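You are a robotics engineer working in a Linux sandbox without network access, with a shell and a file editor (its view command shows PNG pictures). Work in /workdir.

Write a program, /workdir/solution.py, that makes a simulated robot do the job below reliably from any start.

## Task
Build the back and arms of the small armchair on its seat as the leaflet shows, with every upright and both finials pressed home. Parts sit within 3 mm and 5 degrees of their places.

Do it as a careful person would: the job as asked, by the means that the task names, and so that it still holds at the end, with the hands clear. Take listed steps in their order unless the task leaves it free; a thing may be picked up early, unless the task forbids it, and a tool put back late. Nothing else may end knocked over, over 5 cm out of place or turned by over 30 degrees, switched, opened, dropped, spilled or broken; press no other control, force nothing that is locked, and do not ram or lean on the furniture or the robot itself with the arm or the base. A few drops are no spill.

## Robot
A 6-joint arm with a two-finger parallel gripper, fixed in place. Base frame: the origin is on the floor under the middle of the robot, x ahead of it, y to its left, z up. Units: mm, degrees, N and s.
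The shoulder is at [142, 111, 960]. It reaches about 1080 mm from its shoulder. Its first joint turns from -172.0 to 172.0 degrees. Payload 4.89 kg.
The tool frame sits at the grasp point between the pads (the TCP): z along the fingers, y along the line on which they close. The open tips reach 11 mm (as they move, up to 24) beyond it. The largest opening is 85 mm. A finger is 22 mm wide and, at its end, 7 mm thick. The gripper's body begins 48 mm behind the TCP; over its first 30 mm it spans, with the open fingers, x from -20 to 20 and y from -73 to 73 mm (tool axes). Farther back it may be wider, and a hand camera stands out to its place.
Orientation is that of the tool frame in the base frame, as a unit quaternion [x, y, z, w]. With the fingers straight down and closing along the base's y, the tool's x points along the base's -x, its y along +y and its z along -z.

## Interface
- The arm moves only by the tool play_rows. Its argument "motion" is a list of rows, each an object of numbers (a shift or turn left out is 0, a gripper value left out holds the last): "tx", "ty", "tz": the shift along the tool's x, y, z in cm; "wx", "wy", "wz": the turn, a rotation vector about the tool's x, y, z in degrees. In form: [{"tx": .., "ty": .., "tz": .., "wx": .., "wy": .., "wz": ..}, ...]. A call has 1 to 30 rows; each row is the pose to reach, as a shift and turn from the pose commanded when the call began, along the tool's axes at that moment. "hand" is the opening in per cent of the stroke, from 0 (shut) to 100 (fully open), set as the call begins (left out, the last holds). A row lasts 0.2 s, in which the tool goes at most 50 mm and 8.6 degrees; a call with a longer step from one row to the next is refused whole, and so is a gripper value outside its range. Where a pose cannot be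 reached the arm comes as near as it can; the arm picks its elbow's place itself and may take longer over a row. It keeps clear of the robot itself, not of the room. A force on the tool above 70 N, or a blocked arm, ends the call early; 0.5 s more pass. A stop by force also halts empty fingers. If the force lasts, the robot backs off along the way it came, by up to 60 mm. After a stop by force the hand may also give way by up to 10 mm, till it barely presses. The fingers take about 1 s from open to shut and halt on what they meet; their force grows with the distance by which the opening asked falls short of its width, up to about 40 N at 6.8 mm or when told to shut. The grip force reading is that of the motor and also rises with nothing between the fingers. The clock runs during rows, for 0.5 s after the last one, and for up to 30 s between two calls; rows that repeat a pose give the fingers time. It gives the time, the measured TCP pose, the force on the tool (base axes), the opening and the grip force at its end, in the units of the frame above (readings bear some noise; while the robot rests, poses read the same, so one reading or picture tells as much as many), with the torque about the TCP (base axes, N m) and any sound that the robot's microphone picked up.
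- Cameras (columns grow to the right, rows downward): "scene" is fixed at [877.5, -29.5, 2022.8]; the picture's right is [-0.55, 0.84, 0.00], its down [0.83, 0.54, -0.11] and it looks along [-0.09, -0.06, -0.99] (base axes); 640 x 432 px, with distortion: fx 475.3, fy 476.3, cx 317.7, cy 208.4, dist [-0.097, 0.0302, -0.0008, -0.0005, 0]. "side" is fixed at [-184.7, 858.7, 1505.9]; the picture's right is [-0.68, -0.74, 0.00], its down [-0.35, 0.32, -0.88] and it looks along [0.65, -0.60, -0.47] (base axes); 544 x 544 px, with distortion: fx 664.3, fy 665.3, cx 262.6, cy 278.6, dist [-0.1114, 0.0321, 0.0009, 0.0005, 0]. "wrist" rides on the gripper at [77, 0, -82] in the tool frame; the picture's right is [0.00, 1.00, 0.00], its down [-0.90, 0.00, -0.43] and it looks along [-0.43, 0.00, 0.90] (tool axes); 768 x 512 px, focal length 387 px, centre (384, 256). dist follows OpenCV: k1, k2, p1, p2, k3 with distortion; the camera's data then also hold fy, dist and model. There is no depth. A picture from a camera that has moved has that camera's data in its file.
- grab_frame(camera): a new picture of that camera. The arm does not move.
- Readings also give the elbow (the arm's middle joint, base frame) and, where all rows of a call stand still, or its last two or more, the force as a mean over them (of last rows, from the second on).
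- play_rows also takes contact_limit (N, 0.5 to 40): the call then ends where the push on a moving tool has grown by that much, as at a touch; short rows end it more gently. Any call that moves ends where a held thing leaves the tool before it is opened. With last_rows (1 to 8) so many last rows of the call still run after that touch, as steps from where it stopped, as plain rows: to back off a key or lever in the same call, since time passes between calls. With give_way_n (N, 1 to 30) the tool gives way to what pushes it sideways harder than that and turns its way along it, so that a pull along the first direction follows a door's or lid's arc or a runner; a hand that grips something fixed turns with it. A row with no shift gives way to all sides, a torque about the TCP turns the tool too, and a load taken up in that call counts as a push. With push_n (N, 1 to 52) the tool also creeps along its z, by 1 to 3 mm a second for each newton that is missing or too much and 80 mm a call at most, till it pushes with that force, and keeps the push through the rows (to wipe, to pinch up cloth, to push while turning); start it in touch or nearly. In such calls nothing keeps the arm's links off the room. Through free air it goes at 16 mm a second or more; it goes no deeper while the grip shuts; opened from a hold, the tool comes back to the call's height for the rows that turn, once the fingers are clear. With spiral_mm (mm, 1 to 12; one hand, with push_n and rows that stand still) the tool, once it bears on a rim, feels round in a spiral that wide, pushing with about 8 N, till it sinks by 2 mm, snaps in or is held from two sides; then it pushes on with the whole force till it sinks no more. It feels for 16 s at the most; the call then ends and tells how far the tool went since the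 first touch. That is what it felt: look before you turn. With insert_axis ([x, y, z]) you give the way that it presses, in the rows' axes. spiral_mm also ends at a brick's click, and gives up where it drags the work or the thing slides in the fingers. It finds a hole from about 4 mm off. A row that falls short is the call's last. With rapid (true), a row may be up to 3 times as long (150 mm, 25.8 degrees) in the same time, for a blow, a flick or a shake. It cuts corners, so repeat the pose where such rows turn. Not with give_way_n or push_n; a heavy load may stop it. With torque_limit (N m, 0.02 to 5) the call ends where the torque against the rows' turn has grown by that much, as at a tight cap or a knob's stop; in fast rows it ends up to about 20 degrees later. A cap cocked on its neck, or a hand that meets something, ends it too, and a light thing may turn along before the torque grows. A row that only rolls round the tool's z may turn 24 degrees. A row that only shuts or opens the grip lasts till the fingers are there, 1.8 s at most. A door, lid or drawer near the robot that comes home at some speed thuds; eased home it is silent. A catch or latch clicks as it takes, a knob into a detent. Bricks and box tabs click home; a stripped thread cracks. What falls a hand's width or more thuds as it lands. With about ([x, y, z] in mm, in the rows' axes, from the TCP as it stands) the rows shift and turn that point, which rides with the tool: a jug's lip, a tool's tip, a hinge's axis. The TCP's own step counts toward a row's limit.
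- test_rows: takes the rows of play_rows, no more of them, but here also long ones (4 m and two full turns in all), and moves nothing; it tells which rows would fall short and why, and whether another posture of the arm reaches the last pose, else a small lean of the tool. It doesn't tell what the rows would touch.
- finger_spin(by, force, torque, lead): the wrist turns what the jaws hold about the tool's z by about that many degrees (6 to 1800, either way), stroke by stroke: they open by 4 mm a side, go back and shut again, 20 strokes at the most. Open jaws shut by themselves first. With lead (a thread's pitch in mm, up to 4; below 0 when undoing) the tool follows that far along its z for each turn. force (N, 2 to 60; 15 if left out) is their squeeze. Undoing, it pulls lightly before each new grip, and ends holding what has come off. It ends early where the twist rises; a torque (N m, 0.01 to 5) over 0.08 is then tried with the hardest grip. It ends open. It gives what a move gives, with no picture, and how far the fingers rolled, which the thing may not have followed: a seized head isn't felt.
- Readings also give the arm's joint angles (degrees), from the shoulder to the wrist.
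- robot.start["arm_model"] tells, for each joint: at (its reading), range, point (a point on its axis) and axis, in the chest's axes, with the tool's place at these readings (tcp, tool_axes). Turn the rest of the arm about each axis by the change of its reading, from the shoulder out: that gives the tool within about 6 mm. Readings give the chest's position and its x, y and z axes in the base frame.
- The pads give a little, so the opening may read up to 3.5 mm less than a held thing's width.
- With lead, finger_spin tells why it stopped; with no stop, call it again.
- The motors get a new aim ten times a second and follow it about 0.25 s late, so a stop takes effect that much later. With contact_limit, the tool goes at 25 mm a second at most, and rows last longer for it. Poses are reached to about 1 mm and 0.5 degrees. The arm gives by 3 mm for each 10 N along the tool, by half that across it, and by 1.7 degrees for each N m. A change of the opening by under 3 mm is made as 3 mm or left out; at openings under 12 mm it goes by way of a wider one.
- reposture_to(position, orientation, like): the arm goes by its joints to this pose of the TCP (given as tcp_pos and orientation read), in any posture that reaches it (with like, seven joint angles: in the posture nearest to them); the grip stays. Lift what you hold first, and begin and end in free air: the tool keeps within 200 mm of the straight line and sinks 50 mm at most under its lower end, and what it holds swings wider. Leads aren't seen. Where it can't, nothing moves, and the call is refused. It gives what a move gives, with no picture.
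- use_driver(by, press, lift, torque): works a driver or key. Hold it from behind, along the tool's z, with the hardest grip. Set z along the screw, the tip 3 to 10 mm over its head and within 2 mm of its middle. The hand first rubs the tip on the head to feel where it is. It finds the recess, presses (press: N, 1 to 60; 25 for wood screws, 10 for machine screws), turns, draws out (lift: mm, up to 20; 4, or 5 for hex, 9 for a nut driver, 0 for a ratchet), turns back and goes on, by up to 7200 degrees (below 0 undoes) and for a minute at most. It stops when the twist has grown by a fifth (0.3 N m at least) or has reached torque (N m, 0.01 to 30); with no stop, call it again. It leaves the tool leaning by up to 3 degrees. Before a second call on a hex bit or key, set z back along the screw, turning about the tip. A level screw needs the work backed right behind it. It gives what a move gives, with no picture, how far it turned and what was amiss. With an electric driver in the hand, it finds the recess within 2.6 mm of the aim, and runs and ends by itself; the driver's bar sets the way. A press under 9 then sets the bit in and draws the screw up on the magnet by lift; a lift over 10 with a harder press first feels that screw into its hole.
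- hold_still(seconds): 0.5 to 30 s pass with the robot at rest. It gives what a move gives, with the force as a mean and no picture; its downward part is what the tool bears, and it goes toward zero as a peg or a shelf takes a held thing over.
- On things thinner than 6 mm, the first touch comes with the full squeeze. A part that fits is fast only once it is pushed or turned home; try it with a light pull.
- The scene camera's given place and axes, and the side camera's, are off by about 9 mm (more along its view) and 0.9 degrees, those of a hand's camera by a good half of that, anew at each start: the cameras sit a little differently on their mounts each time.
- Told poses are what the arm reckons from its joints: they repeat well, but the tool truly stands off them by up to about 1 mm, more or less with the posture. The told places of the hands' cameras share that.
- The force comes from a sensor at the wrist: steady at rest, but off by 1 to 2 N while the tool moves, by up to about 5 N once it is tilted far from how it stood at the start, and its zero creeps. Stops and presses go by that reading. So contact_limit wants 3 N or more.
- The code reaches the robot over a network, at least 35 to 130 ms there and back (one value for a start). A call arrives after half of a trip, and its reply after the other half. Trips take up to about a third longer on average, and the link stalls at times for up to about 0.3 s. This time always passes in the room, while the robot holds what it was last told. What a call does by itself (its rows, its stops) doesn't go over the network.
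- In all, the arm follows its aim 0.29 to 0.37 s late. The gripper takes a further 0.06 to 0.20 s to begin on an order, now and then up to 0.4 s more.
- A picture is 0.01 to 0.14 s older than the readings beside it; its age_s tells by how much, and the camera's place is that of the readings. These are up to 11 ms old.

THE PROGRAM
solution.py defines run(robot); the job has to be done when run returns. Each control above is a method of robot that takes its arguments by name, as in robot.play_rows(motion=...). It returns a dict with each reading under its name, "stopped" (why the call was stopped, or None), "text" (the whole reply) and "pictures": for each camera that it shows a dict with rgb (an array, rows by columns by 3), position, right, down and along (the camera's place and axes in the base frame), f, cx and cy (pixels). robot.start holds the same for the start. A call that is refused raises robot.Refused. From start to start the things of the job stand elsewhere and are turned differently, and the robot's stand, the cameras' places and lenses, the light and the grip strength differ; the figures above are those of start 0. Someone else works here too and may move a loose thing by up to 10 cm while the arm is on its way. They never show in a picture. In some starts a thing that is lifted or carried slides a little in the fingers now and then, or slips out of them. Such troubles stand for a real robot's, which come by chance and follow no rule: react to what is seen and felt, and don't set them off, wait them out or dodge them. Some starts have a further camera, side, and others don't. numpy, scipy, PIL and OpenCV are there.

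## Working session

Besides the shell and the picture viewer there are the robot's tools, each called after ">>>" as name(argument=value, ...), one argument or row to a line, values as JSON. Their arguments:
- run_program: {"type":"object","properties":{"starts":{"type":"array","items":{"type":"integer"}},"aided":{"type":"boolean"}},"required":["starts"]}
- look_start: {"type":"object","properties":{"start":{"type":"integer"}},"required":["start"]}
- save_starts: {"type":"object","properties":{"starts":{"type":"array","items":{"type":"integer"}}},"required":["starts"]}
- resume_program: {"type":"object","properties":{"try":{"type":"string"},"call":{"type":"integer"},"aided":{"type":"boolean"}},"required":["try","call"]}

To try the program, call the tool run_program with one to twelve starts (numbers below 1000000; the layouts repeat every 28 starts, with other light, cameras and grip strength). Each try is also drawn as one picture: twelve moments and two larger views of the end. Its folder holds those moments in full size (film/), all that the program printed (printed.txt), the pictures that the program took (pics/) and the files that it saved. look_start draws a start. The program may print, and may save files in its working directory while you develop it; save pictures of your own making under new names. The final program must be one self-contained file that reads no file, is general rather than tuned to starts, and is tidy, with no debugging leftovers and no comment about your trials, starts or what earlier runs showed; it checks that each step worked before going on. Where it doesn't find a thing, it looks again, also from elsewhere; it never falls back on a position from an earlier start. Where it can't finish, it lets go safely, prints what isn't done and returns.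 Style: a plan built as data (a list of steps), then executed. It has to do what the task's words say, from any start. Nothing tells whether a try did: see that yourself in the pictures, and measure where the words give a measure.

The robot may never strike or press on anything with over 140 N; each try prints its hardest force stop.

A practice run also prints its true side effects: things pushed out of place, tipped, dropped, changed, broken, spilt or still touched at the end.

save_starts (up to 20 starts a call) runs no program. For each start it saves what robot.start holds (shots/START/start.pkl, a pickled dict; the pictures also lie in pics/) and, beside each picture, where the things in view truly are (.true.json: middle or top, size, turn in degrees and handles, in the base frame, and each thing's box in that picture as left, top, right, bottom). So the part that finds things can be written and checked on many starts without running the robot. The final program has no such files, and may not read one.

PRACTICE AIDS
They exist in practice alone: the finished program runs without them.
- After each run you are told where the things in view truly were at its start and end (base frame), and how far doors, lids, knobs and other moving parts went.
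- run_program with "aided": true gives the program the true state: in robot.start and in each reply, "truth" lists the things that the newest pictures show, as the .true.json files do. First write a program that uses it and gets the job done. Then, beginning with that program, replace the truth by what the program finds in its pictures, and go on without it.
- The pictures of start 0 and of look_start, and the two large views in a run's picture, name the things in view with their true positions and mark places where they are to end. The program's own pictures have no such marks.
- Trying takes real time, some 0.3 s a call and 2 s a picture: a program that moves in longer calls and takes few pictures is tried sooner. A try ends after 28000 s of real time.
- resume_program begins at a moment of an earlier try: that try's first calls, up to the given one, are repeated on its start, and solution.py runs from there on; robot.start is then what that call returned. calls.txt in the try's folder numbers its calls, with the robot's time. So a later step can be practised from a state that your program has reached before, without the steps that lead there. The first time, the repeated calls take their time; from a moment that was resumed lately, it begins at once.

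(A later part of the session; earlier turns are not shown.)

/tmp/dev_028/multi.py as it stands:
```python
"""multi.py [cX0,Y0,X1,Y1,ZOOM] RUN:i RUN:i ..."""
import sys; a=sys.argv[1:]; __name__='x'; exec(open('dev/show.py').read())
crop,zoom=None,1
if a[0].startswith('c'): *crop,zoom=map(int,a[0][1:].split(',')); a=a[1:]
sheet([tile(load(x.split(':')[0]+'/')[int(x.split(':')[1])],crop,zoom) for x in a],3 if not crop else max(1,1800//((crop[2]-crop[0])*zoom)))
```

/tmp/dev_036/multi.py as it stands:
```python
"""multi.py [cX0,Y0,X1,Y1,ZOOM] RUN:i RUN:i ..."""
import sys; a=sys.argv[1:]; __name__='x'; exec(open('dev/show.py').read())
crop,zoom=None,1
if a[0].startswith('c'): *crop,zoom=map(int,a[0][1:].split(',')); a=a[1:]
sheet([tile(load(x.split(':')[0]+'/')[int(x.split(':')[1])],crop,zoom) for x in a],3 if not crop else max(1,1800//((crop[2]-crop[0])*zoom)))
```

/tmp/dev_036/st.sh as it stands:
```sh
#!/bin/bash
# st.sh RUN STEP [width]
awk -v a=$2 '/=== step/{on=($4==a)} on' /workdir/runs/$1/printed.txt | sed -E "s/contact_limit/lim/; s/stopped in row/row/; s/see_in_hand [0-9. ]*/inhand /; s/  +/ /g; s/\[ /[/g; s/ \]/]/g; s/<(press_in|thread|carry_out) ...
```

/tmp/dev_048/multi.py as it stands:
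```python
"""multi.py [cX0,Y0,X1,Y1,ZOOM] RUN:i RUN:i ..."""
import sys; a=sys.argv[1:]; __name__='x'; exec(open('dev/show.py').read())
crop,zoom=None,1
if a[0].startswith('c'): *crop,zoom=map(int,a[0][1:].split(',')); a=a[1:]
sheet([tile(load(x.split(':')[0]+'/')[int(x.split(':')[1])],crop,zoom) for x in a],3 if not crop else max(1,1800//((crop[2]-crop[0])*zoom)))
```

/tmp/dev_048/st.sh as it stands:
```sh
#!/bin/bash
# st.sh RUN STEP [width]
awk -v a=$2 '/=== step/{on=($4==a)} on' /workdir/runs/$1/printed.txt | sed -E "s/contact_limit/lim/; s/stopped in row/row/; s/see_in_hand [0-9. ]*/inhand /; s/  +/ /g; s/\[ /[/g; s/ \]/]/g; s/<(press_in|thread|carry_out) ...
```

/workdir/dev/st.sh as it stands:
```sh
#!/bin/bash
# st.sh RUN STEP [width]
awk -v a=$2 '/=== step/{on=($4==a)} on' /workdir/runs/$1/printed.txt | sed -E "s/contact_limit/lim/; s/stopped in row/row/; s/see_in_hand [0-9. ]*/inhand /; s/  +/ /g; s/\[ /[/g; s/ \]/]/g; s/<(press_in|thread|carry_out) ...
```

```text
.                                                                                                                                                                                                                                                                                                                                                                                                                                                                                                                                                                                                                                                                                                                            
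.                                                                                                                                                                                                                                                                                                                                                                                                                                                                                                                                                                                                                                                                                                                            
calls 868 real 1446 cpu 78

start 104: the program ran to its end; ended at 1260 s after 768 calls; force stops 0; side effects: none; picture: runs/049_start104/film.png
truly, at the start (base frame, mm): chair arm middle [711.0, -374.0, 749.0], turned -91.0 degrees; chair arm middle [651.0, -531.0, 749.0], turned -14.0 degrees; curved crest rail middle [659.0, 469.0, 761.0], turned 27.0 degrees; back post middle [748.0, 279.0, 883.0], turned -87.0 degrees; back post middle [751.0, 223.0, 883.0], turned -87.0 degrees; long spindle middle [692.0, 276.0, 863.0], turned -87.0 degrees; long spindle middle [695.0, 220.0, 863.0], turned -87.0 degrees; long spindle middle [636.0, 274.0, 863.0], turned -87.0 degrees; long spindle middle [639.0, 218.0, 863.0], turned -87.0 degrees; long spindle middle [582.0, 243.0, 863.0], turned -87.0 degrees; arm stump middle [771.0, -216.0, 814.0], turned -78.0 degrees; arm stump middle [782.0, -270.0, 814.0], turned -78.0 degrees; short spindle middle [716.0, -227.0, 814.0], turned -78.0 degrees; short spindle middle [728.0, -282.0, 814.0], turned -78.0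 degrees; ball finial middle [661.0, -239.0, 791.0], turned -78.0 degrees; ball finial middle [673.0, -294.0, 791.0], turned -78.0 degrees
truly, at the end (base frame, mm): chair arm middle [650.0, -118.0, 915.0], turned -91.0 degrees; chair arm middle [651.0, -531.0, 749.0], turned -14.0 degrees; curved crest rail middle [659.0, 469.0, 761.0], turned 27.0 degrees; back post middle [748.0, 120.0, 882.0], turned -145.0 degrees; back post middle [741.0, -119.0, 882.0], turned -115.0 degrees; long spindle middle [764.0, 76.0, 861.0], turned -160.0 degrees; long spindle middle [764.0, -76.0, 861.0], turned -57.0 degrees; long spindle middle [771.0, 38.0, 861.0], turned -118.0 degrees; long spindle middle [771.0, -38.0, 861.0], turned -46.0 degrees; long spindle middle [774.0, 0.0, 861.0], turned -111.0 degrees; arm stump middle [583.0, -120.0, 813.0], turned -102.0 degrees; arm stump middle [582.0, 120.0, 812.0], turned -105.0 degrees; short spindle middle [665.0, -120.0, 812.0], turned -70.0 degrees; short spindle middle [665.0, 120.0, 812.0], turned -44.0 degrees; ball finial middle [661.0, -239.0, 791.0], turned -78.0 degrees; ball finial middle [673.0, -294.0, 791.0], turned -78.0 degrees
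 -1.1  2. ] M0.24 gap 37.6 39.5   
[764] TROUBLE there is no free way for the hand in way_to<travel<put_down<set_back
[765]    shift<withdraw<run {'contact_limit': 5} [ 664.4 -119.4  980.5] F [ 0.1 -1.2  3.7] M0.30 gap 37.6 39.7 stopped in row 5: touch  
[766]    set_gap<let_go<withdraw {'hand': 58.8} [ 664.4 -119.4  980.5] F [ 0.4 -1.3  3.2] M0.28 gap 49.6 0.2   
.                                                                                                                                                                                                                                                                                                                                                                                                                                                                                                                                                                                                                                                                                                                            
.                                                                                                                                                                                                                                                                                                                                                                                                                                                                                                                                                                                                                                                                                                                            
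.                                                                                                                                                                                                                                                                                                                                                                                                                                                                                                                                                                                                                                                                                                                            
calls 768 real 1211 cpu 52

start 109: the program ran to its end; ended at 1778 s after 991 calls; force stops 0; side effects: none; picture: runs/049_start109/film.png
truly, at the start (base frame, mm): chair arm middle [790.0, -316.0, 749.0], turned -86.0 degrees; chair arm middle [765.0, -472.0, 749.0], turned -20.0 degrees; curved crest rail middle [719.0, 470.0, 761.0], turned -11.0 degrees; back post middle [810.0, 346.0, 883.0], turned -89.0 degrees; back post middle [810.0, 290.0, 883.0], turned -89.0 degrees; long spindle middle [754.0, 345.0, 863.0], turned -89.0 degrees; long spindle middle [754.0, 289.0, 863.0], turned -89.0 degrees; long spindle middle [698.0, 344.0, 863.0], turned -89.0 degrees; long spindle middle [698.0, 288.0, 863.0], turned -89.0 degrees; long spindle middle [642.0, 315.0, 863.0], turned -89.0 degrees; arm stump middle [784.0, -177.0, 814.0], turned -89.0 degrees; arm stump middle [785.0, -233.0, 814.0], turned -89.0 degrees; short spindle middle [728.0, -178.0, 814.0], turned -89.0 degrees; short spindle middle [729.0, -234.0, 814.0], turned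 -89.0 degrees; ball finial middle [672.0, -179.0, 791.0], turned -89.0 degrees; ball finial middle [673.0, -235.0, 791.0], turned -89.0 degrees
truly, at the end (base frame, mm): chair arm middle [709.0, -69.0, 876.0], turned -90.0 degrees; chair arm middle [709.0, 171.0, 876.0], turned -90.0 degrees; curved crest rail middle [806.0, 51.0, 983.0], turned -90.0 degrees; back post middle [798.0, 171.0, 882.0], turned -145.0 degrees; back post middle [799.0, -69.0, 882.0], turned -110.0 degrees; long spindle middle [814.0, 127.0, 861.0], turned -166.0 degrees; long spindle middle [814.0, -25.0, 861.0], turned -68.0 degrees; long spindle middle [822.0, 89.0, 861.0], turned -120.0 degrees; long spindle middle [822.0, 13.0, 861.0], turned -57.0 degrees; long spindle middle [824.0, 51.0, 861.0], turned -113.0 degrees; arm stump middle [633.0, -70.0, 812.0], turned -82.0 degrees; arm stump middle [632.0, 170.0, 812.0], turned -89.0 degrees; short spindle middle [716.0, -69.0, 812.0], turned -80.0 degrees; short spindle middle [715.0, 171.0, 812.0], turned -55.0 degrees; ball finial middle [798.0, 171.0, 1020.0], turned -19.0 degrees; ball finial middle [799.0, -69.0, 1020.0], turned -99.0 degrees
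n  [ 794.6  164.7 1033.4] F [-0.4  4.3 13.8] M0.33 gap 26.7 22.8  snap 
[987]    shift<relax<press  [ 794.9  165.2 1033.4] F [0.1 4.1 6.2] M0.34 gap 26.7 22.8   
[988]    shift<relax<press  [ 794.9  165.2 1033.4] F [-0.9  2.7  2. ] M0.39 gap 26.7 22.9   
[989]    set_gap<let_go<press_in {'hand': 45.9} [ 794.9  165.2 1033.4] F [-1.4  2.1  1.3] M0.40 gap 38.8 0.1   
.                                                                                                                                                                                                                                                                                                                                                                                                                                                                                                                                                                                                                                                                                                                            
.                                                                                                                                                                                                                                                                                                                                                                                                                                                                                                                                                                                                                                                                                                                            
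.                                                                                                                                                                                                                                                                                                                                                                                                                                                                                                                                                                                                                                                                                                                            
calls 991 real 1652 cpu 88
```

```bash
cd /workdir && python dev/steps.py '049_*'; dev/st.sh 049_start84 15 | grep -v post_top | cut -c1-190 | head -24
```

```text
049_start84 ......|6:14 14 14 14 3*.....|12:14 13 6*|13:<[725] fingers missed the chair arm> ok|14:DRAG DRAG ok|15:PUT PUT <[887] re is no free way for the hand> <[890] re is no free way for the hand> <[893] re is no free way for the hand> <[896] re is no free way for the hand> <[899] re is no free way for the hand> <[902] re is no free way for the hand> Stopped, as there is no free way for the hand. Not done:put <[905] re is no free way for the hand>
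049_start87 ..................
049_start88 .|1:PUT PUT.|3:TO 10*..|6:TO 7*|7:14 13 13 4*.|9:15 13 14 13 16 16 16 11*...|13:<[777] hand was stopped> ok|14:(-3.3,1.5 s1.00) ok|15:L42 L8 L3..
049_start91 ...............|15:PUT PUT ok..
049_start95 ...|3:slid(-0,-5°) TO 10*....|8:TO 13 4*.|10:HOP[608] slid(-54,0°) TO 5*...|14:DRAG DRAG DRAG ok|15:PUT PUT ok.|17:1 T*
049_start100 .|1:PUT PUT...........|13:DRAG DRAG ok....
049_start102 ........|8:TO 11*.........
049_start104 .............|13:slid(12,-6°) L152 slid(8,-5°) L150 slid(6,-4°) L148 L143 slid(39,-22°) L143 L99 L93 L94 L94 L94 L95 L94 L94 L94 L94 L93 <[746] chair arm doesn't go onto the uprights> <[749] re is no free way for the hand> <[752] re is no free way for the hand> <[755] re is no free way for the hand> <[758] re is no free way for the hand> <[761] re is no free way for the hand> Stopped, as there is no free way for the hand. Not done:put <[764] re is no free way for the hand>
049_start105 .|1:PUT PUT PUT PUT.|3:TO 6 T*..............
049_start106 .|1:<[37] crest rail isn't where it was seen> PUT PUT|2:TO 13 6 T*|3:15 4*|4:HOP[274] TO 13 6*........|13:slid(-7,-1°) <[834] chair arm has slid> PUT PUT <[857] chair arm isn't where it was> <[868] chair arm isn't where it was> <[879] chair arm isn't where it was> <[890] chair arm isn't where it was> <[901] chair arm isn't where it was> Stopped, as the chair arm isn't where it was. Not done:put 
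049_start109 ..|2:TO 10*...........|14:<[746] fingers missed the chair arm> PUT PUT ok|15:L46 L9 L9 L9 L5|16:-0 T*.
049_start110 .|1:<[42] chair arm doesn't come free> PUT PUT|2:TO 6*..|5:HOP[299] slid(-29,4°) TO 5*|6:16 slid(-1,-5°) 12*.|8:<[510] hand was stopped> HOP[510] <[511] back post doesn't stay> <[521] back post is out of reach> <[534] back post isn't where it was> <[551] back post is out of reach> <[564] back post is out of reach> <[577] back post is out of reach> Stopped, as the back post is out of reach. Not done:press i
[850] === step 15 put on crest rail t=1475
[856] fit#77 locate 1.00 0.21 crest rail moved [-5.6 -5.6 0.4 0. 0. 0.3] share 1.00 yaw -115.7 true-fit [1. -0.1 -0.4] yaw 154.0 tilt 0
[856] holes [0.9800000190734863, 1.0399999618530273, 1.0499999523162842, 1.0299999713897705, 0.8799999952316284] eye [170.7 -45.5 299.6] 
[857] set_gap<take<relocate hand: 37.6 [744.9 374.5 992.8] F [-0.2 -1.5 1.5] M0.09 gap 32.1 0.1 
[860] fit#78 confirm crest rail moved [0.2 1.1 0. 0. 0. -0.] share 1.00 yaw -115.7 true-fit [0.1 0.5 -0.4] yaw 154.0 tilt 0
[865] set_gap<take<relocate hand: 0.0 [780.2 410.4 775.8] F [-0.8 -1.5 1.1] M0.19 gap 20.8 42.1 
[866] shift<lift<take lim: 6 [779.9 410.3 820.6] F [-1.5 -0.9 -1.5] M0.27 gap 20.8 41.6 
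[873] shift<put_down<relocate lim: 6 [753.2 452.1 780.4] F [-1.1 -1.3 -0.3] M0.26 gap 20.8 41.3 
[874] shift<put_down<relocate lim: 6 [753.4 452.2 776.2] F [-0.9 -0.5 0.9] M0.20 gap 20.8 41.9 row 7: touch 
[875] set_gap<let_go<put_down hand: 37.6 [753.3 452.2 776.2] F [-1.1 -0.7 0.9] M0.23 gap 32.4 0.1 
[878] fit#79 locate 1.00 0.16 crest rail moved [0.9 -0.9 0. 0. 0. 0.6] share 1.00 yaw 122.8 true-fit [0.5 -0.9 -0.4] yaw 32.0 tilt 0
[878] holes [1.0199999809265137, 1.059999942779541, 0.9599999785423279, 0.9599999785423279, 0.8399999737739563] eye [161.8 56.5 300.3] 
[879] set_gap<take<fetch hand: 37.6 [708.6 470.3 993.4] F [-0.5 -1.7 0.4] M0.25 gap 32.4 0.0 
[882] fit#80 confirm crest rail moved [0. 0.2 0. 0. 0. 0.] share 0.99 yaw 122.8 true-fit [0.7 -0.9 -0.4] yaw 32.0 tilt 0
[886] set_gap<take<fetch hand: 0.0 [726.3 433.5 777.9] F [-1.1 -1.4 2.3] M0.12 gap 21.6 41.8 
[887] shift<lift<take lim: 6 [726.3 433.9 822.4] F [-0.2 -0.9 -0.8] M0.08 gap 21.6 41.7 
[887] TROUBLE there is no free way for the hand in way_to<travel<slip_over
[888] set_gap<free_hand hand: 0.0 [726.3 433.9 822.4] F [-0.2 -0.9 -0.8] M0.04 gap 21.6 41.1 
[889] fit#81 inhand crest rail moved [0.7 -0.2 0.1 -0.2 0. 0.3] share 1.00 yaw 122.7 true-fit [0.8 -0.4 -0.1] yaw 32.0 tilt 0
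[890] shift<lift<set_back lim: 6 [726.5 434.1 824.1] F [-0.5 -1.4 -0.6] M0.12 gap 21.6 41.6 
[890] TROUBLE there is no free way for the hand in way_to<travel<put_down<set_back
[891] set_gap<free_hand hand: 0.0 [726.5 434.1 824.1] F [-0.6 -1.5 -0.6] M0.08 gap 21.6 42.3 
[892] fit#82 inhand crest rail moved [-0.1 -0.1 0.2 -0.4 -0. -0.1] share 1.00 yaw 122.6 true-fit [0.5 -0.4 -1.] yaw 32.0 tilt 0
[893] shift<lift<set_back lim: 6 [726.5 433.9 824.6] F [-0.4 -1.5 -0.6] M0.08 gap 21.6 41.7 
```

```bash
cd /workdir && dev/st.sh 049_start104 13 | grep -v post_top | cut -c1-190 | head -44
```

```text
[625] === step 13 put on chair arm t=1017
[633] fit#50 locate 1.00 0.56 chair arm moved [0. 0.1 0. 0. 0. 0.] share 1.00 yaw -1.4 true-fit [0.1 -0.8 -0.3] yaw -91.0 tilt 0
[634] set_gap<take<fetch hand: 58.8 [657.7 -309.4 981.2] F [0.6 0.7 -0.5] M0.11 gap 49.9 0.2 
[636] fit#51 confirm chair arm moved [0.6 0.1 0. 0. 0. 0.] share 1.00 yaw -1.4 true-fit [-0.5 -0.9 -0.3] yaw -91.0 tilt 0
[638] set_gap<take<fetch hand: 0.0 [700.4 -372.7 764.9] F [0.3 0.1 0.5] M0.04 gap 37.9 40.4 
[639] shift<lift<take lim: 6 [700.7 -372.8 809.8] F [0.7 0.3 -1.6] M0.12 gap 37.9 40.6 
[645] fit#52 inhand chair arm moved [0.3 -0.1 0.8 0. -0.5 -0.3] share 1.00 yaw -0.1 true-fit [0.3 -0.2 -0.7] yaw -90.0 tilt 0
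[647] shift<slip_over lim: 5 [646.5 -119.8 1032.4] F [-0. 0.3 1.3] M0.13 gap 37.6 40.1 
[648] fit#53 inhand chair arm moved [0.8 -0.2 11.5 -0. -6.5 -0.] share 0.89 yaw -0.1 true-fit [-6.1 -0.5 -2.2] yaw -90.0 tilt 6
[650] level 152.2
[652] shift<slip_over lim: 5 [650.6 -119.8 1032.9] F [0.4 -0.2 2.] M0.07 gap 37.6 39.9 
[653] fit#54 inhand chair arm moved [0.1 0.1 8.4 -0. -4.7 0.1] share 0.95 yaw 0.0 true-fit [-6.2 -0.4 -1.4] yaw -90.0 tilt 5
[655] level 150.0
[657] shift<slip_over lim: 5 [650.9 -118.6 1032.8] F [0.2 0.1 2.4] M0.11 gap 37.6 39.4 
[658] fit#55 inhand chair arm moved [-0.3 0.3 6.3 -0. -3.6 0.1] share 0.85 yaw 0.1 true-fit [-5.7 -0.7 -0.2] yaw -90.0 tilt 5
[661] level 148.1
[663] shift<slip_over lim: 5 [649.2 -117.4 1031.3] F [1. 0.5 2.] M0.05 gap 37.6 39.2 
[664] fit#56 inhand chair arm moved [-0.4 -0.2 2.3 -0. -2.4 -0.] share 0.93 yaw 0.1 true-fit [-5.4 -0.8 3.1] yaw -90.0 tilt 5
[667] level 142.9
[671] shift<lower lim: 5 [654. -119.6 996.8] F [1.1 -0.8 2.4] M0.14 gap 37.6 39.8 
[672] shift<lower lim: 5 [654.1 -119.1 990.9] F [1. -0.8 2.6] M0.19 gap 37.6 39.1 
[673] fit#57 inhand chair arm moved [-7.7 -0.3 39. -0. -21.8 0.] share 0.97 yaw 0.0 true-fit [-1.8 0.2 3.4] yaw -90.0 tilt 25
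[676] level 142.9
[679] shift<lower lim: 5 [662.8 -120.1 991.7] F [1.3 0.1 2.7] M0.15 gap 37.6 39.6 
[680] shift<lower lim: 5 [662.6 -120.1 985.6] F [0.5 -1.1 2.3] M0.26 gap 37.6 39.8 
[681] fit#58 inhand chair arm moved [0.4 0.1 0. 0. -0. -0.1] share 0.86 yaw -0.0 true-fit [-0.4 -0.1 4.2] yaw -90.0 tilt 3
[682] level 98.7
[685] shift<lower lim: 5 [662.3 -119.6 980.2] F [1. -0.6 3.] M0.23 gap 37.6 39.5 row 6: touch 
[686] fit#59 inhand chair arm moved [0.2 0.1 -0.5 0. 0.3 0.1] share 0.90 yaw 0.0 true-fit [-1.4 -0.5 4.6] yaw -90.0 tilt 3
[689] level 93.2
[692] shift<lower lim: 5 [664.1 -119.4 980.1] F [1.1 -0.9 3.4] M0.27 gap 37.6 39.4 row 6: touch 
[693] fit#60 inhand chair arm moved [0. 0.2 0.4 0. -0.3 -0.] share 0.89 yaw 0.0 true-fit [-1.2 0.1 3.7] yaw -90.0 tilt 4
[694] level 93.7
[696] shift<lower lim: 5 [663.8 -117.9 980.8] F [0.7 -0.7 3.] M0.21 gap 37.6 39.3 row 6: touch 
[697] fit#61 inhand chair arm moved [0.1 0.1 -0. 0. 0. 0.1] share 0.89 yaw 0.0 true-fit [-0.9 -0.5 4.] yaw -90.0 tilt 4
[700] level 94.0
[704] shift<lower lim: 5 [661.6 -117.6 980.9] F [0.7 -1. 2.4] M0.26 gap 37.6 39.8 row 6: touch 
[705] fit#62 inhand chair arm moved [-0.1 0.1 -0.1 0. 0.1 0.] share 0.90 yaw 0.0 true-fit [-1.7 -0.9 3.9] yaw -90.0 tilt 4
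[708] level 94.3
[712] shift<lower lim: 5 [659.5 -119.8 981.9] F [1.2 -0.7 2.8] M0.24 gap 37.6 39.9 row 6: touch 
[713] fit#63 inhand chair arm moved [-0. 0.1 0.2 0. -0.1 0.1] share 0.95 yaw 0.2 true-fit [-1.6 -0.6 3.9] yaw -90.0 tilt 4
[715] level 95.3
[719] shift<lower lim: 5 [661. -122. 980.8] F [0.9 0.3 2.9] M0.18 gap 37.6 39.2 row 7: touch 
[720] fit#64 inhand chair arm moved [0.1 0.2 0.1 0. -0.1 0.] share 0.94 yaw -0.2 true-fit [-1.1 -0.5 4.] yaw -90.0 tilt 3
```

```bash
cd /workdir && python dev/multi.py 049_start104:52 049_start104:53 049_start104:56 049_start104:60; dev/st.sh 049_start106 13 | grep -v post_top | cut -c1-190 | head -34;  dev/st.sh 049_start110 8 | cut -c1-220 | head -16
```

```text
[813] === step 13 put on chair arm t=1463
[821] fit#60 locate 0.99 0.54 chair arm moved [0.3 0.9 0. 0. 0. -0.] share 0.99 yaw -95.4 true-fit [0.2 0.4 0.4] yaw 174.0 tilt 0
[822] set_gap<take<fetch hand: 58.8 [615.7 -394. 980.2] F [0.7 -0. -1.3] M0.07 gap 50.2 0.1 
[824] fit#61 confirm chair arm moved [-0.1 -0.3 0. 0. 0. -0.] share 1.00 yaw -95.4 true-fit [0.5 0.3 0.4] yaw 174.0 tilt 0
[827] set_gap<take<fetch hand: 0.0 [681.2 -430.2 764.] F [0.1 0.1 -0.8] M0.11 gap 34.6 29.1 
[828] shift<lift<take lim: 6 [681.2 -429.9 808.9] F [-0.6 -0.1 -1.2] M0.11 gap 34.6 28.6 
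[834] fit#62 inhand chair arm moved [-0.7 0.4 -6.7 -0.1 -1.2 0.7] share 0.67 yaw 1.2 true-fit [-78.2 -0.4 8.3] yaw -89.0 tilt 1
[834] TROUBLE the chair arm has slid in the fingers in slip_over<carry_out<_carry2
[835] set_gap<free_hand hand: 0.0 [752.9 -221.1 1064.7] F [-0.5 -0.2 -1.1] M0.14 gap 34.6 28.7 
[836] fit#63 inhand chair arm moved [-0.4 0.4 -0.2 0. 0.1 0.1] share 0.66 yaw 1.3 true-fit [-77.8 -0.5 8.4] yaw -89.0 tilt 1
[837] shift<lift<set_back lim: 6 [753.1 -220.9 1065.4] F [-0.5 0.2 -1.2] M0.14 gap 34.6 29.3 
[843] shift<put_down<set_back lim: 6 [680.7 -390.5 779.5] F [-0.6 -0.3 -0.3] M0.11 gap 33.8 28.9 
[844] shift<put_down<set_back lim: 6 [680.7 -390.9 769.7] F [-0.3 0.2 -0.1] M0.09 gap 33.8 28.7 row 10: touch 
[845] set_gap<let_go<put_down hand: 58.8 [680.7 -390.9 769.7] F [-0.5 0.4 -0.4] M0.11 gap 50.5 0.0 
[849] find tall rack [788. 164. 740. 0. -0. 0.] 0.96 
[849] find short rack [867.9 -344.1 740. 6. -0. 0.] 0.94 
[849] find chair arm [965.9 -458.3 740. -4. -0. 0.] 0.88 true-fit [-4. 2.1 0.] yaw -94.0 tilt 0
[849] find crest rail [929.3 307.7 740. -78. -0. 0.] 0.81 true-fit [-8. -3.9 0.] yaw -167.0 tilt 0
[849] find chair arm [681.7 -409.9 740. -94. -0. 0.] 0.78 true-fit [-3.9 -2. 12.] yaw 176.0 tilt 13
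[854] fit#65 locate 0.65 0.53 chair arm moved [1.5 0.7 -0.4 0. 0. -1.1] share 0.65 yaw -95.1 true-fit [-6.2 -0.2 12.4] yaw 176.0 tilt 13
[855] set_gap<take<fetch hand: 58.8 [618.5 -283.9 980.3] F [0.5 -0.1 -0.5] M0.04 gap 50.5 0.0 
[857] fit#66 confirm chair arm moved [0.3 -0.2 0. 0. 0. -0.] share 0.01 yaw -95.1 true-fit [-6. 0. 12.4] yaw 176.0 tilt 13
[857] TROUBLE the chair arm isnt where it was in confirm<take<fetch
[860] find tall rack [788. 164. 740. 0. -0. 0.] 0.96 
[860] find short rack [867.9 -344.1 740. 6. -0. 0.] 0.94 
[860] find chair arm [965.9 -458.3 740. -4. -0. 0.] 0.88 true-fit [-4. 2.1 0.] yaw -94.0 tilt 0
[860] find crest rail [929.3 307.7 740. -78. -0. 0.] 0.81 true-fit [-8. -3.9 0.] yaw -167.0 tilt 0
[860] find chair arm [681.7 -409.9 740. -94. -0. 0.] 0.78 true-fit [-3.9 -2. 12.] yaw 176.0 tilt 13
[865] fit#68 locate 0.65 0.53 chair arm moved [1.4 0.6 -0.4 0. 0. -1.1] share 0.65 yaw -95.1 true-fit [-6.2 -0.4 12.4] yaw 176.0 tilt 13
[866] set_gap<take<fetch hand: 58.8 [618.1 -284.6 980.6] F [1.2 0.2 -1.1] M0.11 gap 50.5 0.1 
[868] fit#69 confirm chair arm moved [0.2 -0.1 0. 0. 0. 0.] share 0.02 yaw -95.1 true-fit [-6.1 -0.2 12.4] yaw 176.0 tilt 13
[868] TROUBLE the chair arm isnt where it was in confirm<take<fetch
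[871] find tall rack [788. 164. 740. 180. -0. 0.] 0.96 
[871] find short rack [867.9 -344.1 740. 6. -0. 0.] 0.94 
[485] === step 8 press in back post t=920
[491] fit#41 locate 0.95 0.95 tall rack moved [0.2 0.2 0. 0. 0. 0.] share 0.95 yaw -1.4 
[492] set_gap<take<fetch hand: 44.7 [757.1 63.4 988.7] F [-0.2 -0.3 0.3] M0.10 gap 38.2 0.0 
[494] fit#42 confirm back post moved [0.7 0.4 0. 0. 0. -0.] share 0.90 yaw 12.0 true-fit [-0.8 0.4 -0.3] yaw -91.0 tilt 0
[497] set_gap<take<fetch hand: 0.0 [846.6 167.7 815.5] F [0.8 -0.6 -0.7] M0.11 gap 24.5 27.5 
[498] shift<lift<take lim: 6 [846.7 168. 860.4] F [0.9 -0.8 -1.5] M0.13 gap 24.5 26.6 
[499] fit#43 inhand back post moved [0.4 0.2 -1.3 0.1 -0.2 -0.] share 1.00 yaw 11.9 true-fit [1.1 0.7 1.1] yaw -91.0 tilt 0
[510] glide<hop<_hop2 [675.1 131.4 860.3] F [0.4 -0.4 -0.9] M0.08 gap 0.0 21.2 row 5: the held thing left the tool; the commanded pose is now the meas
[510] TROUBLE the hand was row 5: the held thing left the tool; the commanded pose is now the measured one in glide<hop<_hop2<carry
[510] HOPFAIL [675.1 131.4 860.3] 0.0
[511] set_gap<carry<enter hand: 0.0 [675.1 131.4 860.3] F [0.7 -0.3 -0.7] M0.08 gap 0.0 21.6 
[511] TROUBLE the back post doesnt stay in the fingers in carry<enter<carry_out
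[512] set_gap<free_hand hand: 0.0 [675.1 131.4 860.3] F [0.7 -0.2 -0.8] M0.10 gap 0.0 21.9 
[515] find tall rack [772. 148. 740. -2. -0. 0.] 0.94 
[515] find short rack [835.8 -352.1 740. -4. -0. 0.] 0.94 
[515] find chair arm [862.1 -456. 740. 0. -0. 0.] 0.85 true-fit [9. -5. 0.] yaw -89.0 tilt 0
```

View /workdir/pics/show.png

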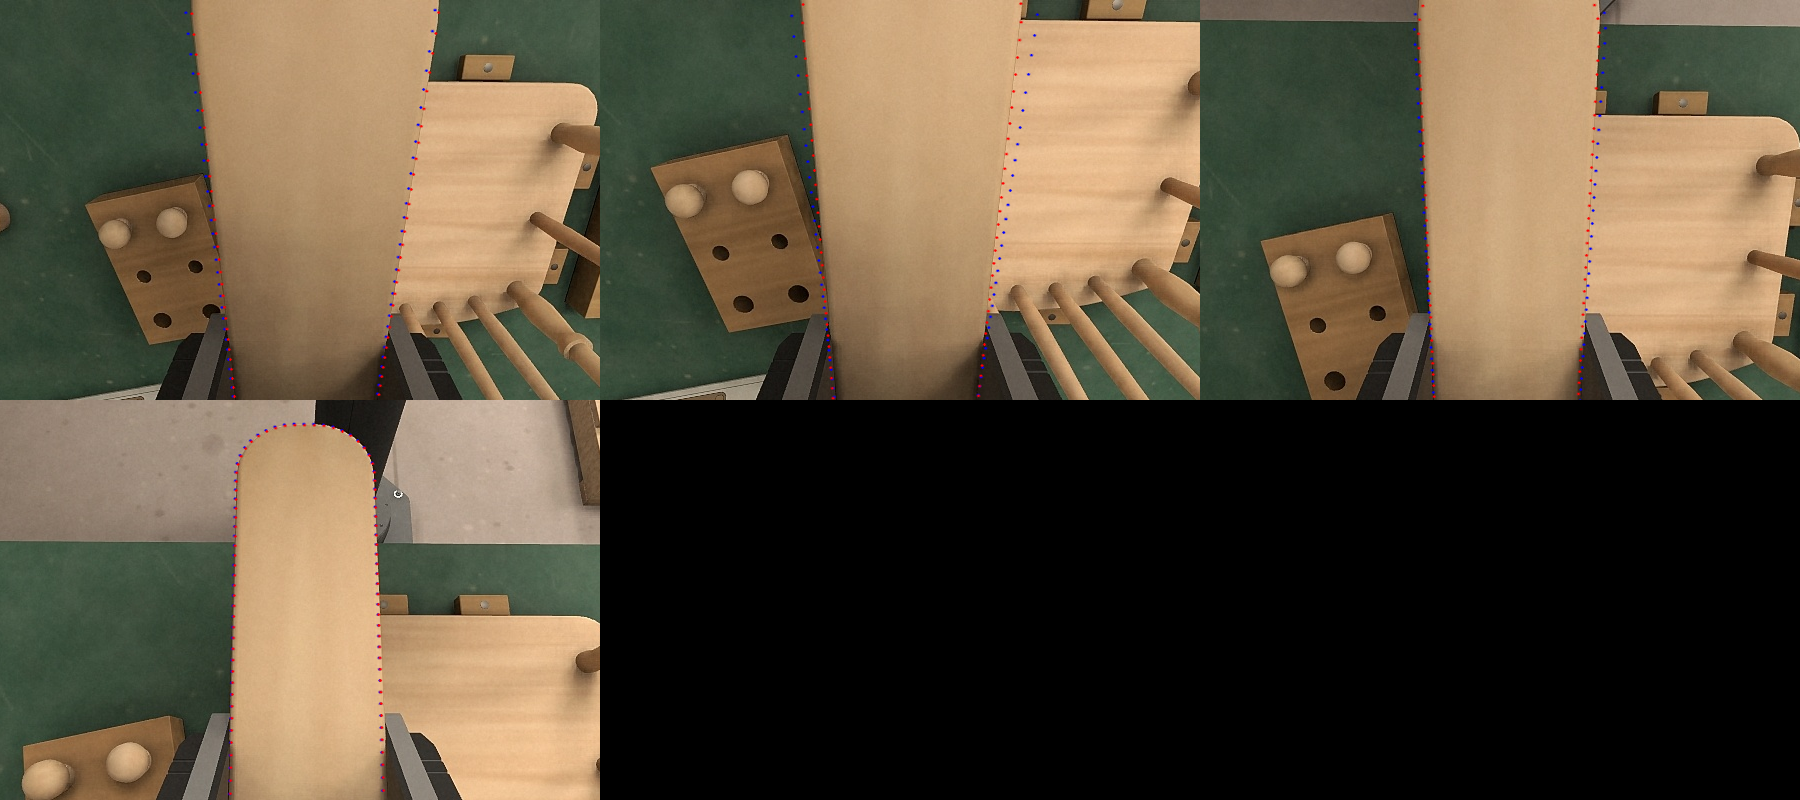

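```bash
cd /workdir; ls; ls dev; wc -l dev/p*.py; cat dev/p1_geometry.py
```

```text
dev
pics
runs
shots
solution.py
start0
ba1.py
base.py
build.sh
coarse.py
ed.py
he0.npy
log.sh
mock.py
multi.py
outl.py
p1_geometry.py
p2_vision.py
p3_motion.py
p4_job.py
prof.py
prof2.py
rect.py
res.py
resume.sh
shapefit.py
show.py
st.sh
steps.py
t_all.py
t_col.py
t_draw.py
t_expo.py
t_fin.py
t_holes.py
t_holes2.py
t_inhand.py
t_locate.py
t_loose.py
t_scene.py
t_snap.py
t_snap2.py
t_survey.py
t_wood.py
tail.py
x_drag.py
x_drop.py
x_fell.py
x_fin.py
x_lost.py
x_par.py
x_post.py
x_reach.py
x_slide.py
x_slip.py
x_sp.py
x_stop.py
  291 dev/p1_geometry.py
  322 dev/p2_vision.py
  267 dev/p3_motion.py
  827 dev/p4_job.py
   16 dev/prof.py
   24 dev/prof2.py
 1747 total
"""Builds the back and arms of the small armchair on its seat, in the leaflet's order.

The fixed camera finds things roughly; the wrist camera, calibrated on the seat's holes, finds them
exactly, both where they lie and in the fingers. Units: mm, degrees, N. Poses are 4x4 matrices.
"""
from contextlib import suppress
from dataclasses import dataclass, field
from functools import lru_cache
from itertools import cycle, product, takewhile

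import cv2
import numpy as np
from scipy.ndimage import gaussian_filter1d, map_coordinates
from scipy.optimize import least_squares
from scipy.spatial.transform import Rotation


class Trouble(Exception):
    """A step did not work out, but may if tried again."""


class DeadEnd(Exception):
    """The job can't be taken further."""


# ---------------------------------------------------------------- frames

UP = np.array([0.0, 0.0, 1.0])
FINGERS_DOWN = np.diag([-1.0, 1.0, -1.0, 1.0])
inverse = np.linalg.inv
norm = np.linalg.norm


def frame(x=0.0, y=0.0, z=0.0, yaw=0.0, lean=0.0, roll=0.0):
    """A pose; a positive lean swings its downward axis toward its heading."""
    pose = np.eye(4)
    if yaw or lean or roll:
        pose[:3, :3] = Rotation.from_euler("ZYX", [yaw, -lean, roll], degrees=True).as_matrix()
    pose[:3, 3] = x, y, z
    return pose


def coordinates(pose):
    """The arguments of frame() that give this pose."""
    yaw, pitch, roll = Rotation.from_matrix(pose[:3, :3]).as_euler("ZYX", degrees=True)
    return np.array([*pose[:3, 3], yaw, -pitch, roll])


def nudge(step):
    """The pose of a shift and a rotation vector."""
    pose = np.eye(4)
    pose[:3, :3] = Rotation.from_rotvec(step[3:], degrees=True).as_matrix()
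    pose[:3, 3] = step[:3]
    return pose


def difference(a, b):
    """The shift and rotation vector that lead from pose a to pose b, in a's axes."""
    step = inverse(a) @ b
    return np.r_[step[:3, 3], Rotation.from_matrix(step[:3, :3]).as_rotvec(degrees=True)]


def moved(pose, points):
    return np.asarray(points, float) @ pose[:3, :3].T + pose[:3, 3]


def raised(pose, height):
    return frame(z=height) @ pose


def grounded(pose, points):
    """The pose raised or lowered until the lowest of its points is at z = 0."""
    return raised(pose, -moved(pose, points)[:, 2].min())


def unit(vectors):
    return vectors / norm(vectors, axis=-1, keepdims=True)


def wrapped(angle):
    return (angle + 180) % 360 - 180


def arc(x, y, radius, first=0, last=360, count=12):
    angles = np.radians(np.linspace(first, last, count, endpoint=last - first < 360))
    return np.c_[x + radius * np.cos(angles), y + radius * np.sin(angles)]


def at_height(outline, z):
    return np.c_[outline, np.broadcast_to(z, len(outline))]


def mirrored(half):
    return np.vstack([half, half[::-1] * [1, -1]])


def rectangle(x, y, length, width):
    return np.array([[1, 1], [-1, 1], [-1, -1], [1, -1]]) * [length / 2, width / 2] + [x, y]


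# ---------------------------------------------------------------- the kit

class Board:
    """A flat part: an anticlockwise outline, raised from z = 0 to its height.

    Here and for a turning, `rests` are its poses on a level plane, with its middle over the origin: the first is
    upright, and `flat` is the one that it is likely to fall into.
    """

    def __init__(self, name, outline, height, bevel=0.0, convex_pieces=None, falls=()):
        self.name, self.height, self.bevel = name, height, bevel
        self.pieces = [self.solid(piece, height) for piece in convex_pieces or [outline]]
        sides = np.roll(outline, -1, axis=0) - outline
        lengths = norm(sides, axis=1)
        marks = np.arange(1.0, lengths.sum(), 3.0)
        index = np.searchsorted(np.cumsum(lengths), marks)
        back = (np.cumsum(lengths)[index] - marks)[:, None]
        self.along = at_height(unit(sides[index]), 0)
        self.rim = at_height(outline[index] + sides[index], 0) - back * self.along
        self.points = self.solid(self.rim[:, :2], height)
        self.centre = self.points.mean(axis=0)
        self.rests = [grounded(turn @ frame(*-self.centre), self.points) for turn in (frame(), *falls)]
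        self.flat = self.rests[0]

    @staticmethod
    def solid(outline, height):
        return np.vstack([at_height(outline, 0), at_height(outline, height)])

    def silhouette(self, eye):
        """Points on the contour as seen from the eye, and their outward directions."""
        outward = np.cross(self.along, UP)
        side_shows = np.sum((eye - self.rim) * outward, axis=1) > 0
        points, normals = [], []
        for z, sign in ((self.bevel, -1), (self.height - self.bevel, 1)):
            on_contour = side_shows != (sign * (eye[2] - z) > 0)
            points.append(self.rim[on_contour] + z * UP)
            across = unit(np.cross(self.along[on_contour], points[-1] - eye))
            normals.append(across * np.sign(np.sum(across * (outward[on_contour] + sign * UP), axis=1))[:, None])
        return np.vstack(points), np.vstack(normals)


class Turning:
    """A turned part: (height, radius) pairs from its foot up, and the height it is held at."""

    def __init__(self, name, profile, held_at=60):
        self.name, self.held_at = name, held_at
        self.profile = np.array(profile, float)
        self.height = self.profile[-1, 0]
        rings = [at_height(arc(0, 0, radius), z) for z, radius in profile]
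        self.pieces = [np.vstack(pair) for pair in zip(rings, rings[1:])]
        self.points = np.vstack(rings)
        self.centre = self.height / 2 * UP
        heights = np.arange(self.height)
        balance = np.average(heights, weights=self.radius(heights) ** 2) * UP
        sides = [frame(lean=lean) @ frame(*-self.centre) for lean in np.arange(-96, -70, 0.25)]
        self.flat = min((grounded(side, self.points) for side in sides), key=lambda side: moved(side, balance)[2])
        self.rests = [frame(), self.flat]
        marks = np.arange(3, self.height - 3, min(2.0, self.height / 30))
        self.marks = marks[(np.abs(self.radius(marks + 6) - self.radius(marks - 2)) < 1.6) | (self.height < 50)]
        shoulders = [z for (below, inner), (z, outer) in zip(profile, profile[1:]) if z - below < 1 and outer > inner]
        self.ends = [(z, sign, np.vstack([at_height(arc(0, 0, self.radius(z - sign * step), count=72), z - sign * step)
                                          for step in (0, 0.8, 1.7, 3, 5, 8, 12)]))
                     for z, sign in [(0, -1), (self.height, 1)] + [(z, -1) for z in shoulders]]

    def radius(self, z):
        return np.interp(z, *self.profile.T)

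    def silhouette(self, eye):
        """Points on the contour as seen from the eye, and their outward directions."""
        toward = unit(eye * [1, 1, 0])
        side = np.cross(UP, toward)
        radii, slopes = self.radius(self.marks), self.radius(self.marks + 0.5) - self.radius(self.marks - 0.5)
        cosines = (radii + slopes * (eye[2] - self.marks)) / norm(eye[:2])
        marks, radii, slopes, cosines = (a[np.abs(cosines) < 0.8, None] for a in (self.marks, radii, slopes, cosines))
        spokes = [cosines * toward + sign * np.sqrt(1 - cosines ** 2) * side for sign in (-1, 1)]
        points = [radii * spoke + marks * UP for spoke in spokes]
        outward = [spoke - slopes * UP for spoke in spokes]
        for z, sign, skin in self.ends:
            sight = unit(z * UP - eye)
            fan = arc(0, 0, 1, -60, 60, 15) @ [sign * unit(UP - sight * sight[2]), side]
            seen = (skin - eye) / ((skin - eye) @ sight)[:, None]
            points.append(skin[np.argmax(seen @ fan.T, axis=0)])
            outward.append(fan)
        return np.vstack(points), np.vstack(outward)


def bow(y):
    """How far the chair's back curves out behind the line of its posts."""
    return 26 * (1 - (y / 120) ** 2)


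def bowed(y, offset):
    return np.c_[bow(y) + offset, y]


def rail_outline(y):
    return np.vstack([bowed(y, 10.3), bowed(y, -10.3)[::-1]])


def tenon(radius, shoulder):
    return [(0, radius - 1.7), (1.7, radius), (HOLE_DEPTH, radius), (HOLE_DEPTH + 0.1, shoulder)]


HOLE_DEPTH, CHAMFER = 16, 1.1
LONG_SPINDLE = Turning("long spindle", tenon(4.95, 6.6) + [(33, 6.6), (75, 7.5), (205, 4), (228, 4), (230, 2.5)])
BACK_POST = Turning("back post", tenon(6.95, 10.4) + [
    (23, 10.4), (28, 9.2), (48, 12), (63, 12.8), (106, 8.9), (113, 12.1), (121, 12.1),
    (121.1, 8), (182, 8), (212, 6), (269, 6), (271, 5)])
SHORT_SPINDLE = Turning("short spindle", tenon(4.95, 6.6) + [
    (29, 6.6), (58, 7.5), (121, 6), (121.1, 4), (130, 4), (132, 2.5)])
ARM_STUMP = Turning("arm stump", tenon(5.95, 9) + [
    (23, 9), (27, 8), (46, 10.6), (60, 11.1), (103, 8), (115, 9), (121, 9), (121.1, 5), (130, 5), (132, 3.5)])
FINIAL = Turning("ball finial", [(0, 9.5), (6, 10.5), (6.5, 9.2), (11, 12), (17.6, 13.4), (24.8, 12.3), (30, 7.5)], 17)
ARM_OUTLINE = mirrored(np.vstack([arc(1.6, 1.9, 14.5, 0, 89), arc(-176.8, 3, 17.5, 89, 180)]))
CHAIR_ARM = Board("chair arm", ARM_OUTLINE, 18, 1.5)
RAIL_STATIONS = np.linspace(-141.5, 141.5, 25)
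CREST_RAIL = Board("crest rail", rail_outline(RAIL_STATIONS), 42, 1,
                   [rail_outline(RAIL_STATIONS[i:i + 3]) for i in range(0, 24, 2)],
                   [frame(lean=-90), frame(lean=-90) @ frame(yaw=180), frame(lean=180)])
TALL_RACK = Board("tall rack", rectangle(0, 0, 220, 110), 36)
SHORT_RACK = Board("short rack", rectangle(0, 0, 170, 110), 36)
SEAT = Board("seat", mirrored(np.vstack([bowed(np.linspace(0.1, 120, 9), 26), arc(-2, 120, 29, 25, 90),
                                         arc(-174, 119, 30, 90, 180)])), 22)
SEAT.pieces += [Board.solid(cleat * [1, sign], 14) for sign in (-1, 1) for cleat in (
    rectangle(-26, 158, 44, 18), rectangle(-133, 158, 44, 18), rectangle(59, 43, 18, 44), rectangle(-213, 43, 18, 44))]
LEAFLET = Board("leaflet", rectangle(0, 0, 174, 420), 277)
LEAFLET.pieces = [at_height(rectangle(x, 0, 14.5, 420), 1.6 * (rectangle(x, 0, 14.5, 420)[:, 0] + 87))
                  for x in np.linspace(-80, 80, 12)]

# What each rack holds, as (shape, x, y, z) in the rack's frame.
STOCK = {
    TALL_RACK: [(LONG_SPINDLE, -84, 0, 8)] + [(shape, x, y, 8) for shape, x in (
        (LONG_SPINDLE, -28), (LONG_SPINDLE, 28), (BACK_POST, 84)) for y in (-28, 28)],
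    SHORT_RACK: [(shape, x, y, z) for shape, x, z in (
        (FINIAL, -56, 36), (SHORT_SPINDLE, 0, 8), (ARM_STUMP, 56, 8)) for y in (-28, 28)],
}

# The seat's frame lies on the table midway between the posts, x toward the back.
FOOT = SEAT.height - HOLE_DEPTH
SIDES = (-120, 120)
SPINDLE_ROW = (-76, -38, 0, 38, 76)
SEAT_HOLES = np.array([(bow(y), y, 5) for y in SPINDLE_ROW]
                      + [(x, y, radius) for x, radius in ((0, 7), (-83, 5), (-166, 6)) for y in SIDES])
POST_TOP = FOOT + BACK_POST.height
ARM_LEVEL = FOOT + 121
RAIL_LEVEL = FOOT + 216
FINIAL_LEVEL = POST_TOP - 12
TABLE_HEIGHT = 740
NOWHERE = frame(-3000)


@dataclass(eq=False)
class Thing:
    """Something on the table; its pose is relative to its carrier, if it has one."""
    shape: object
    pose: np.ndarray = field(default_factory=lambda: NOWHERE)
    carrier: object = None
    load: list = field(default_factory=list)

    @property
    def place(self):
        return self.pose if self.carrier is None else self.carrier.place @ self.pose

    @property
    def lying(self):
        return self.place[2, 2] < 0.7

    @property
    def rest(self):
        """The resting pose of its shape that is nearest to its attitude."""
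        return max(self.shape.rests, key=lambda rest: rest[2, :3] @ self.place[2, :3])

    def put(self, pose, carrier=None):
        if self.carrier is not None:
            self.carrier.load.remove(self)
        self.pose, self.carrier = pose, carrier
        if carrier is not None:
            carrier.load.append(self)

    def pieces(self):
        """Its convex pieces and those of its load, in its own frame."""
        return self.shape.pieces + [moved(part.pose, piece) for part in self.load for piece in part.pieces()]


def stocked_rack(shape):
    rack = Thing(shape)
    for part, x, y, z in STOCK[shape]:
        Thing(part).put(frame(x, y, z), rack)
    return rack
```

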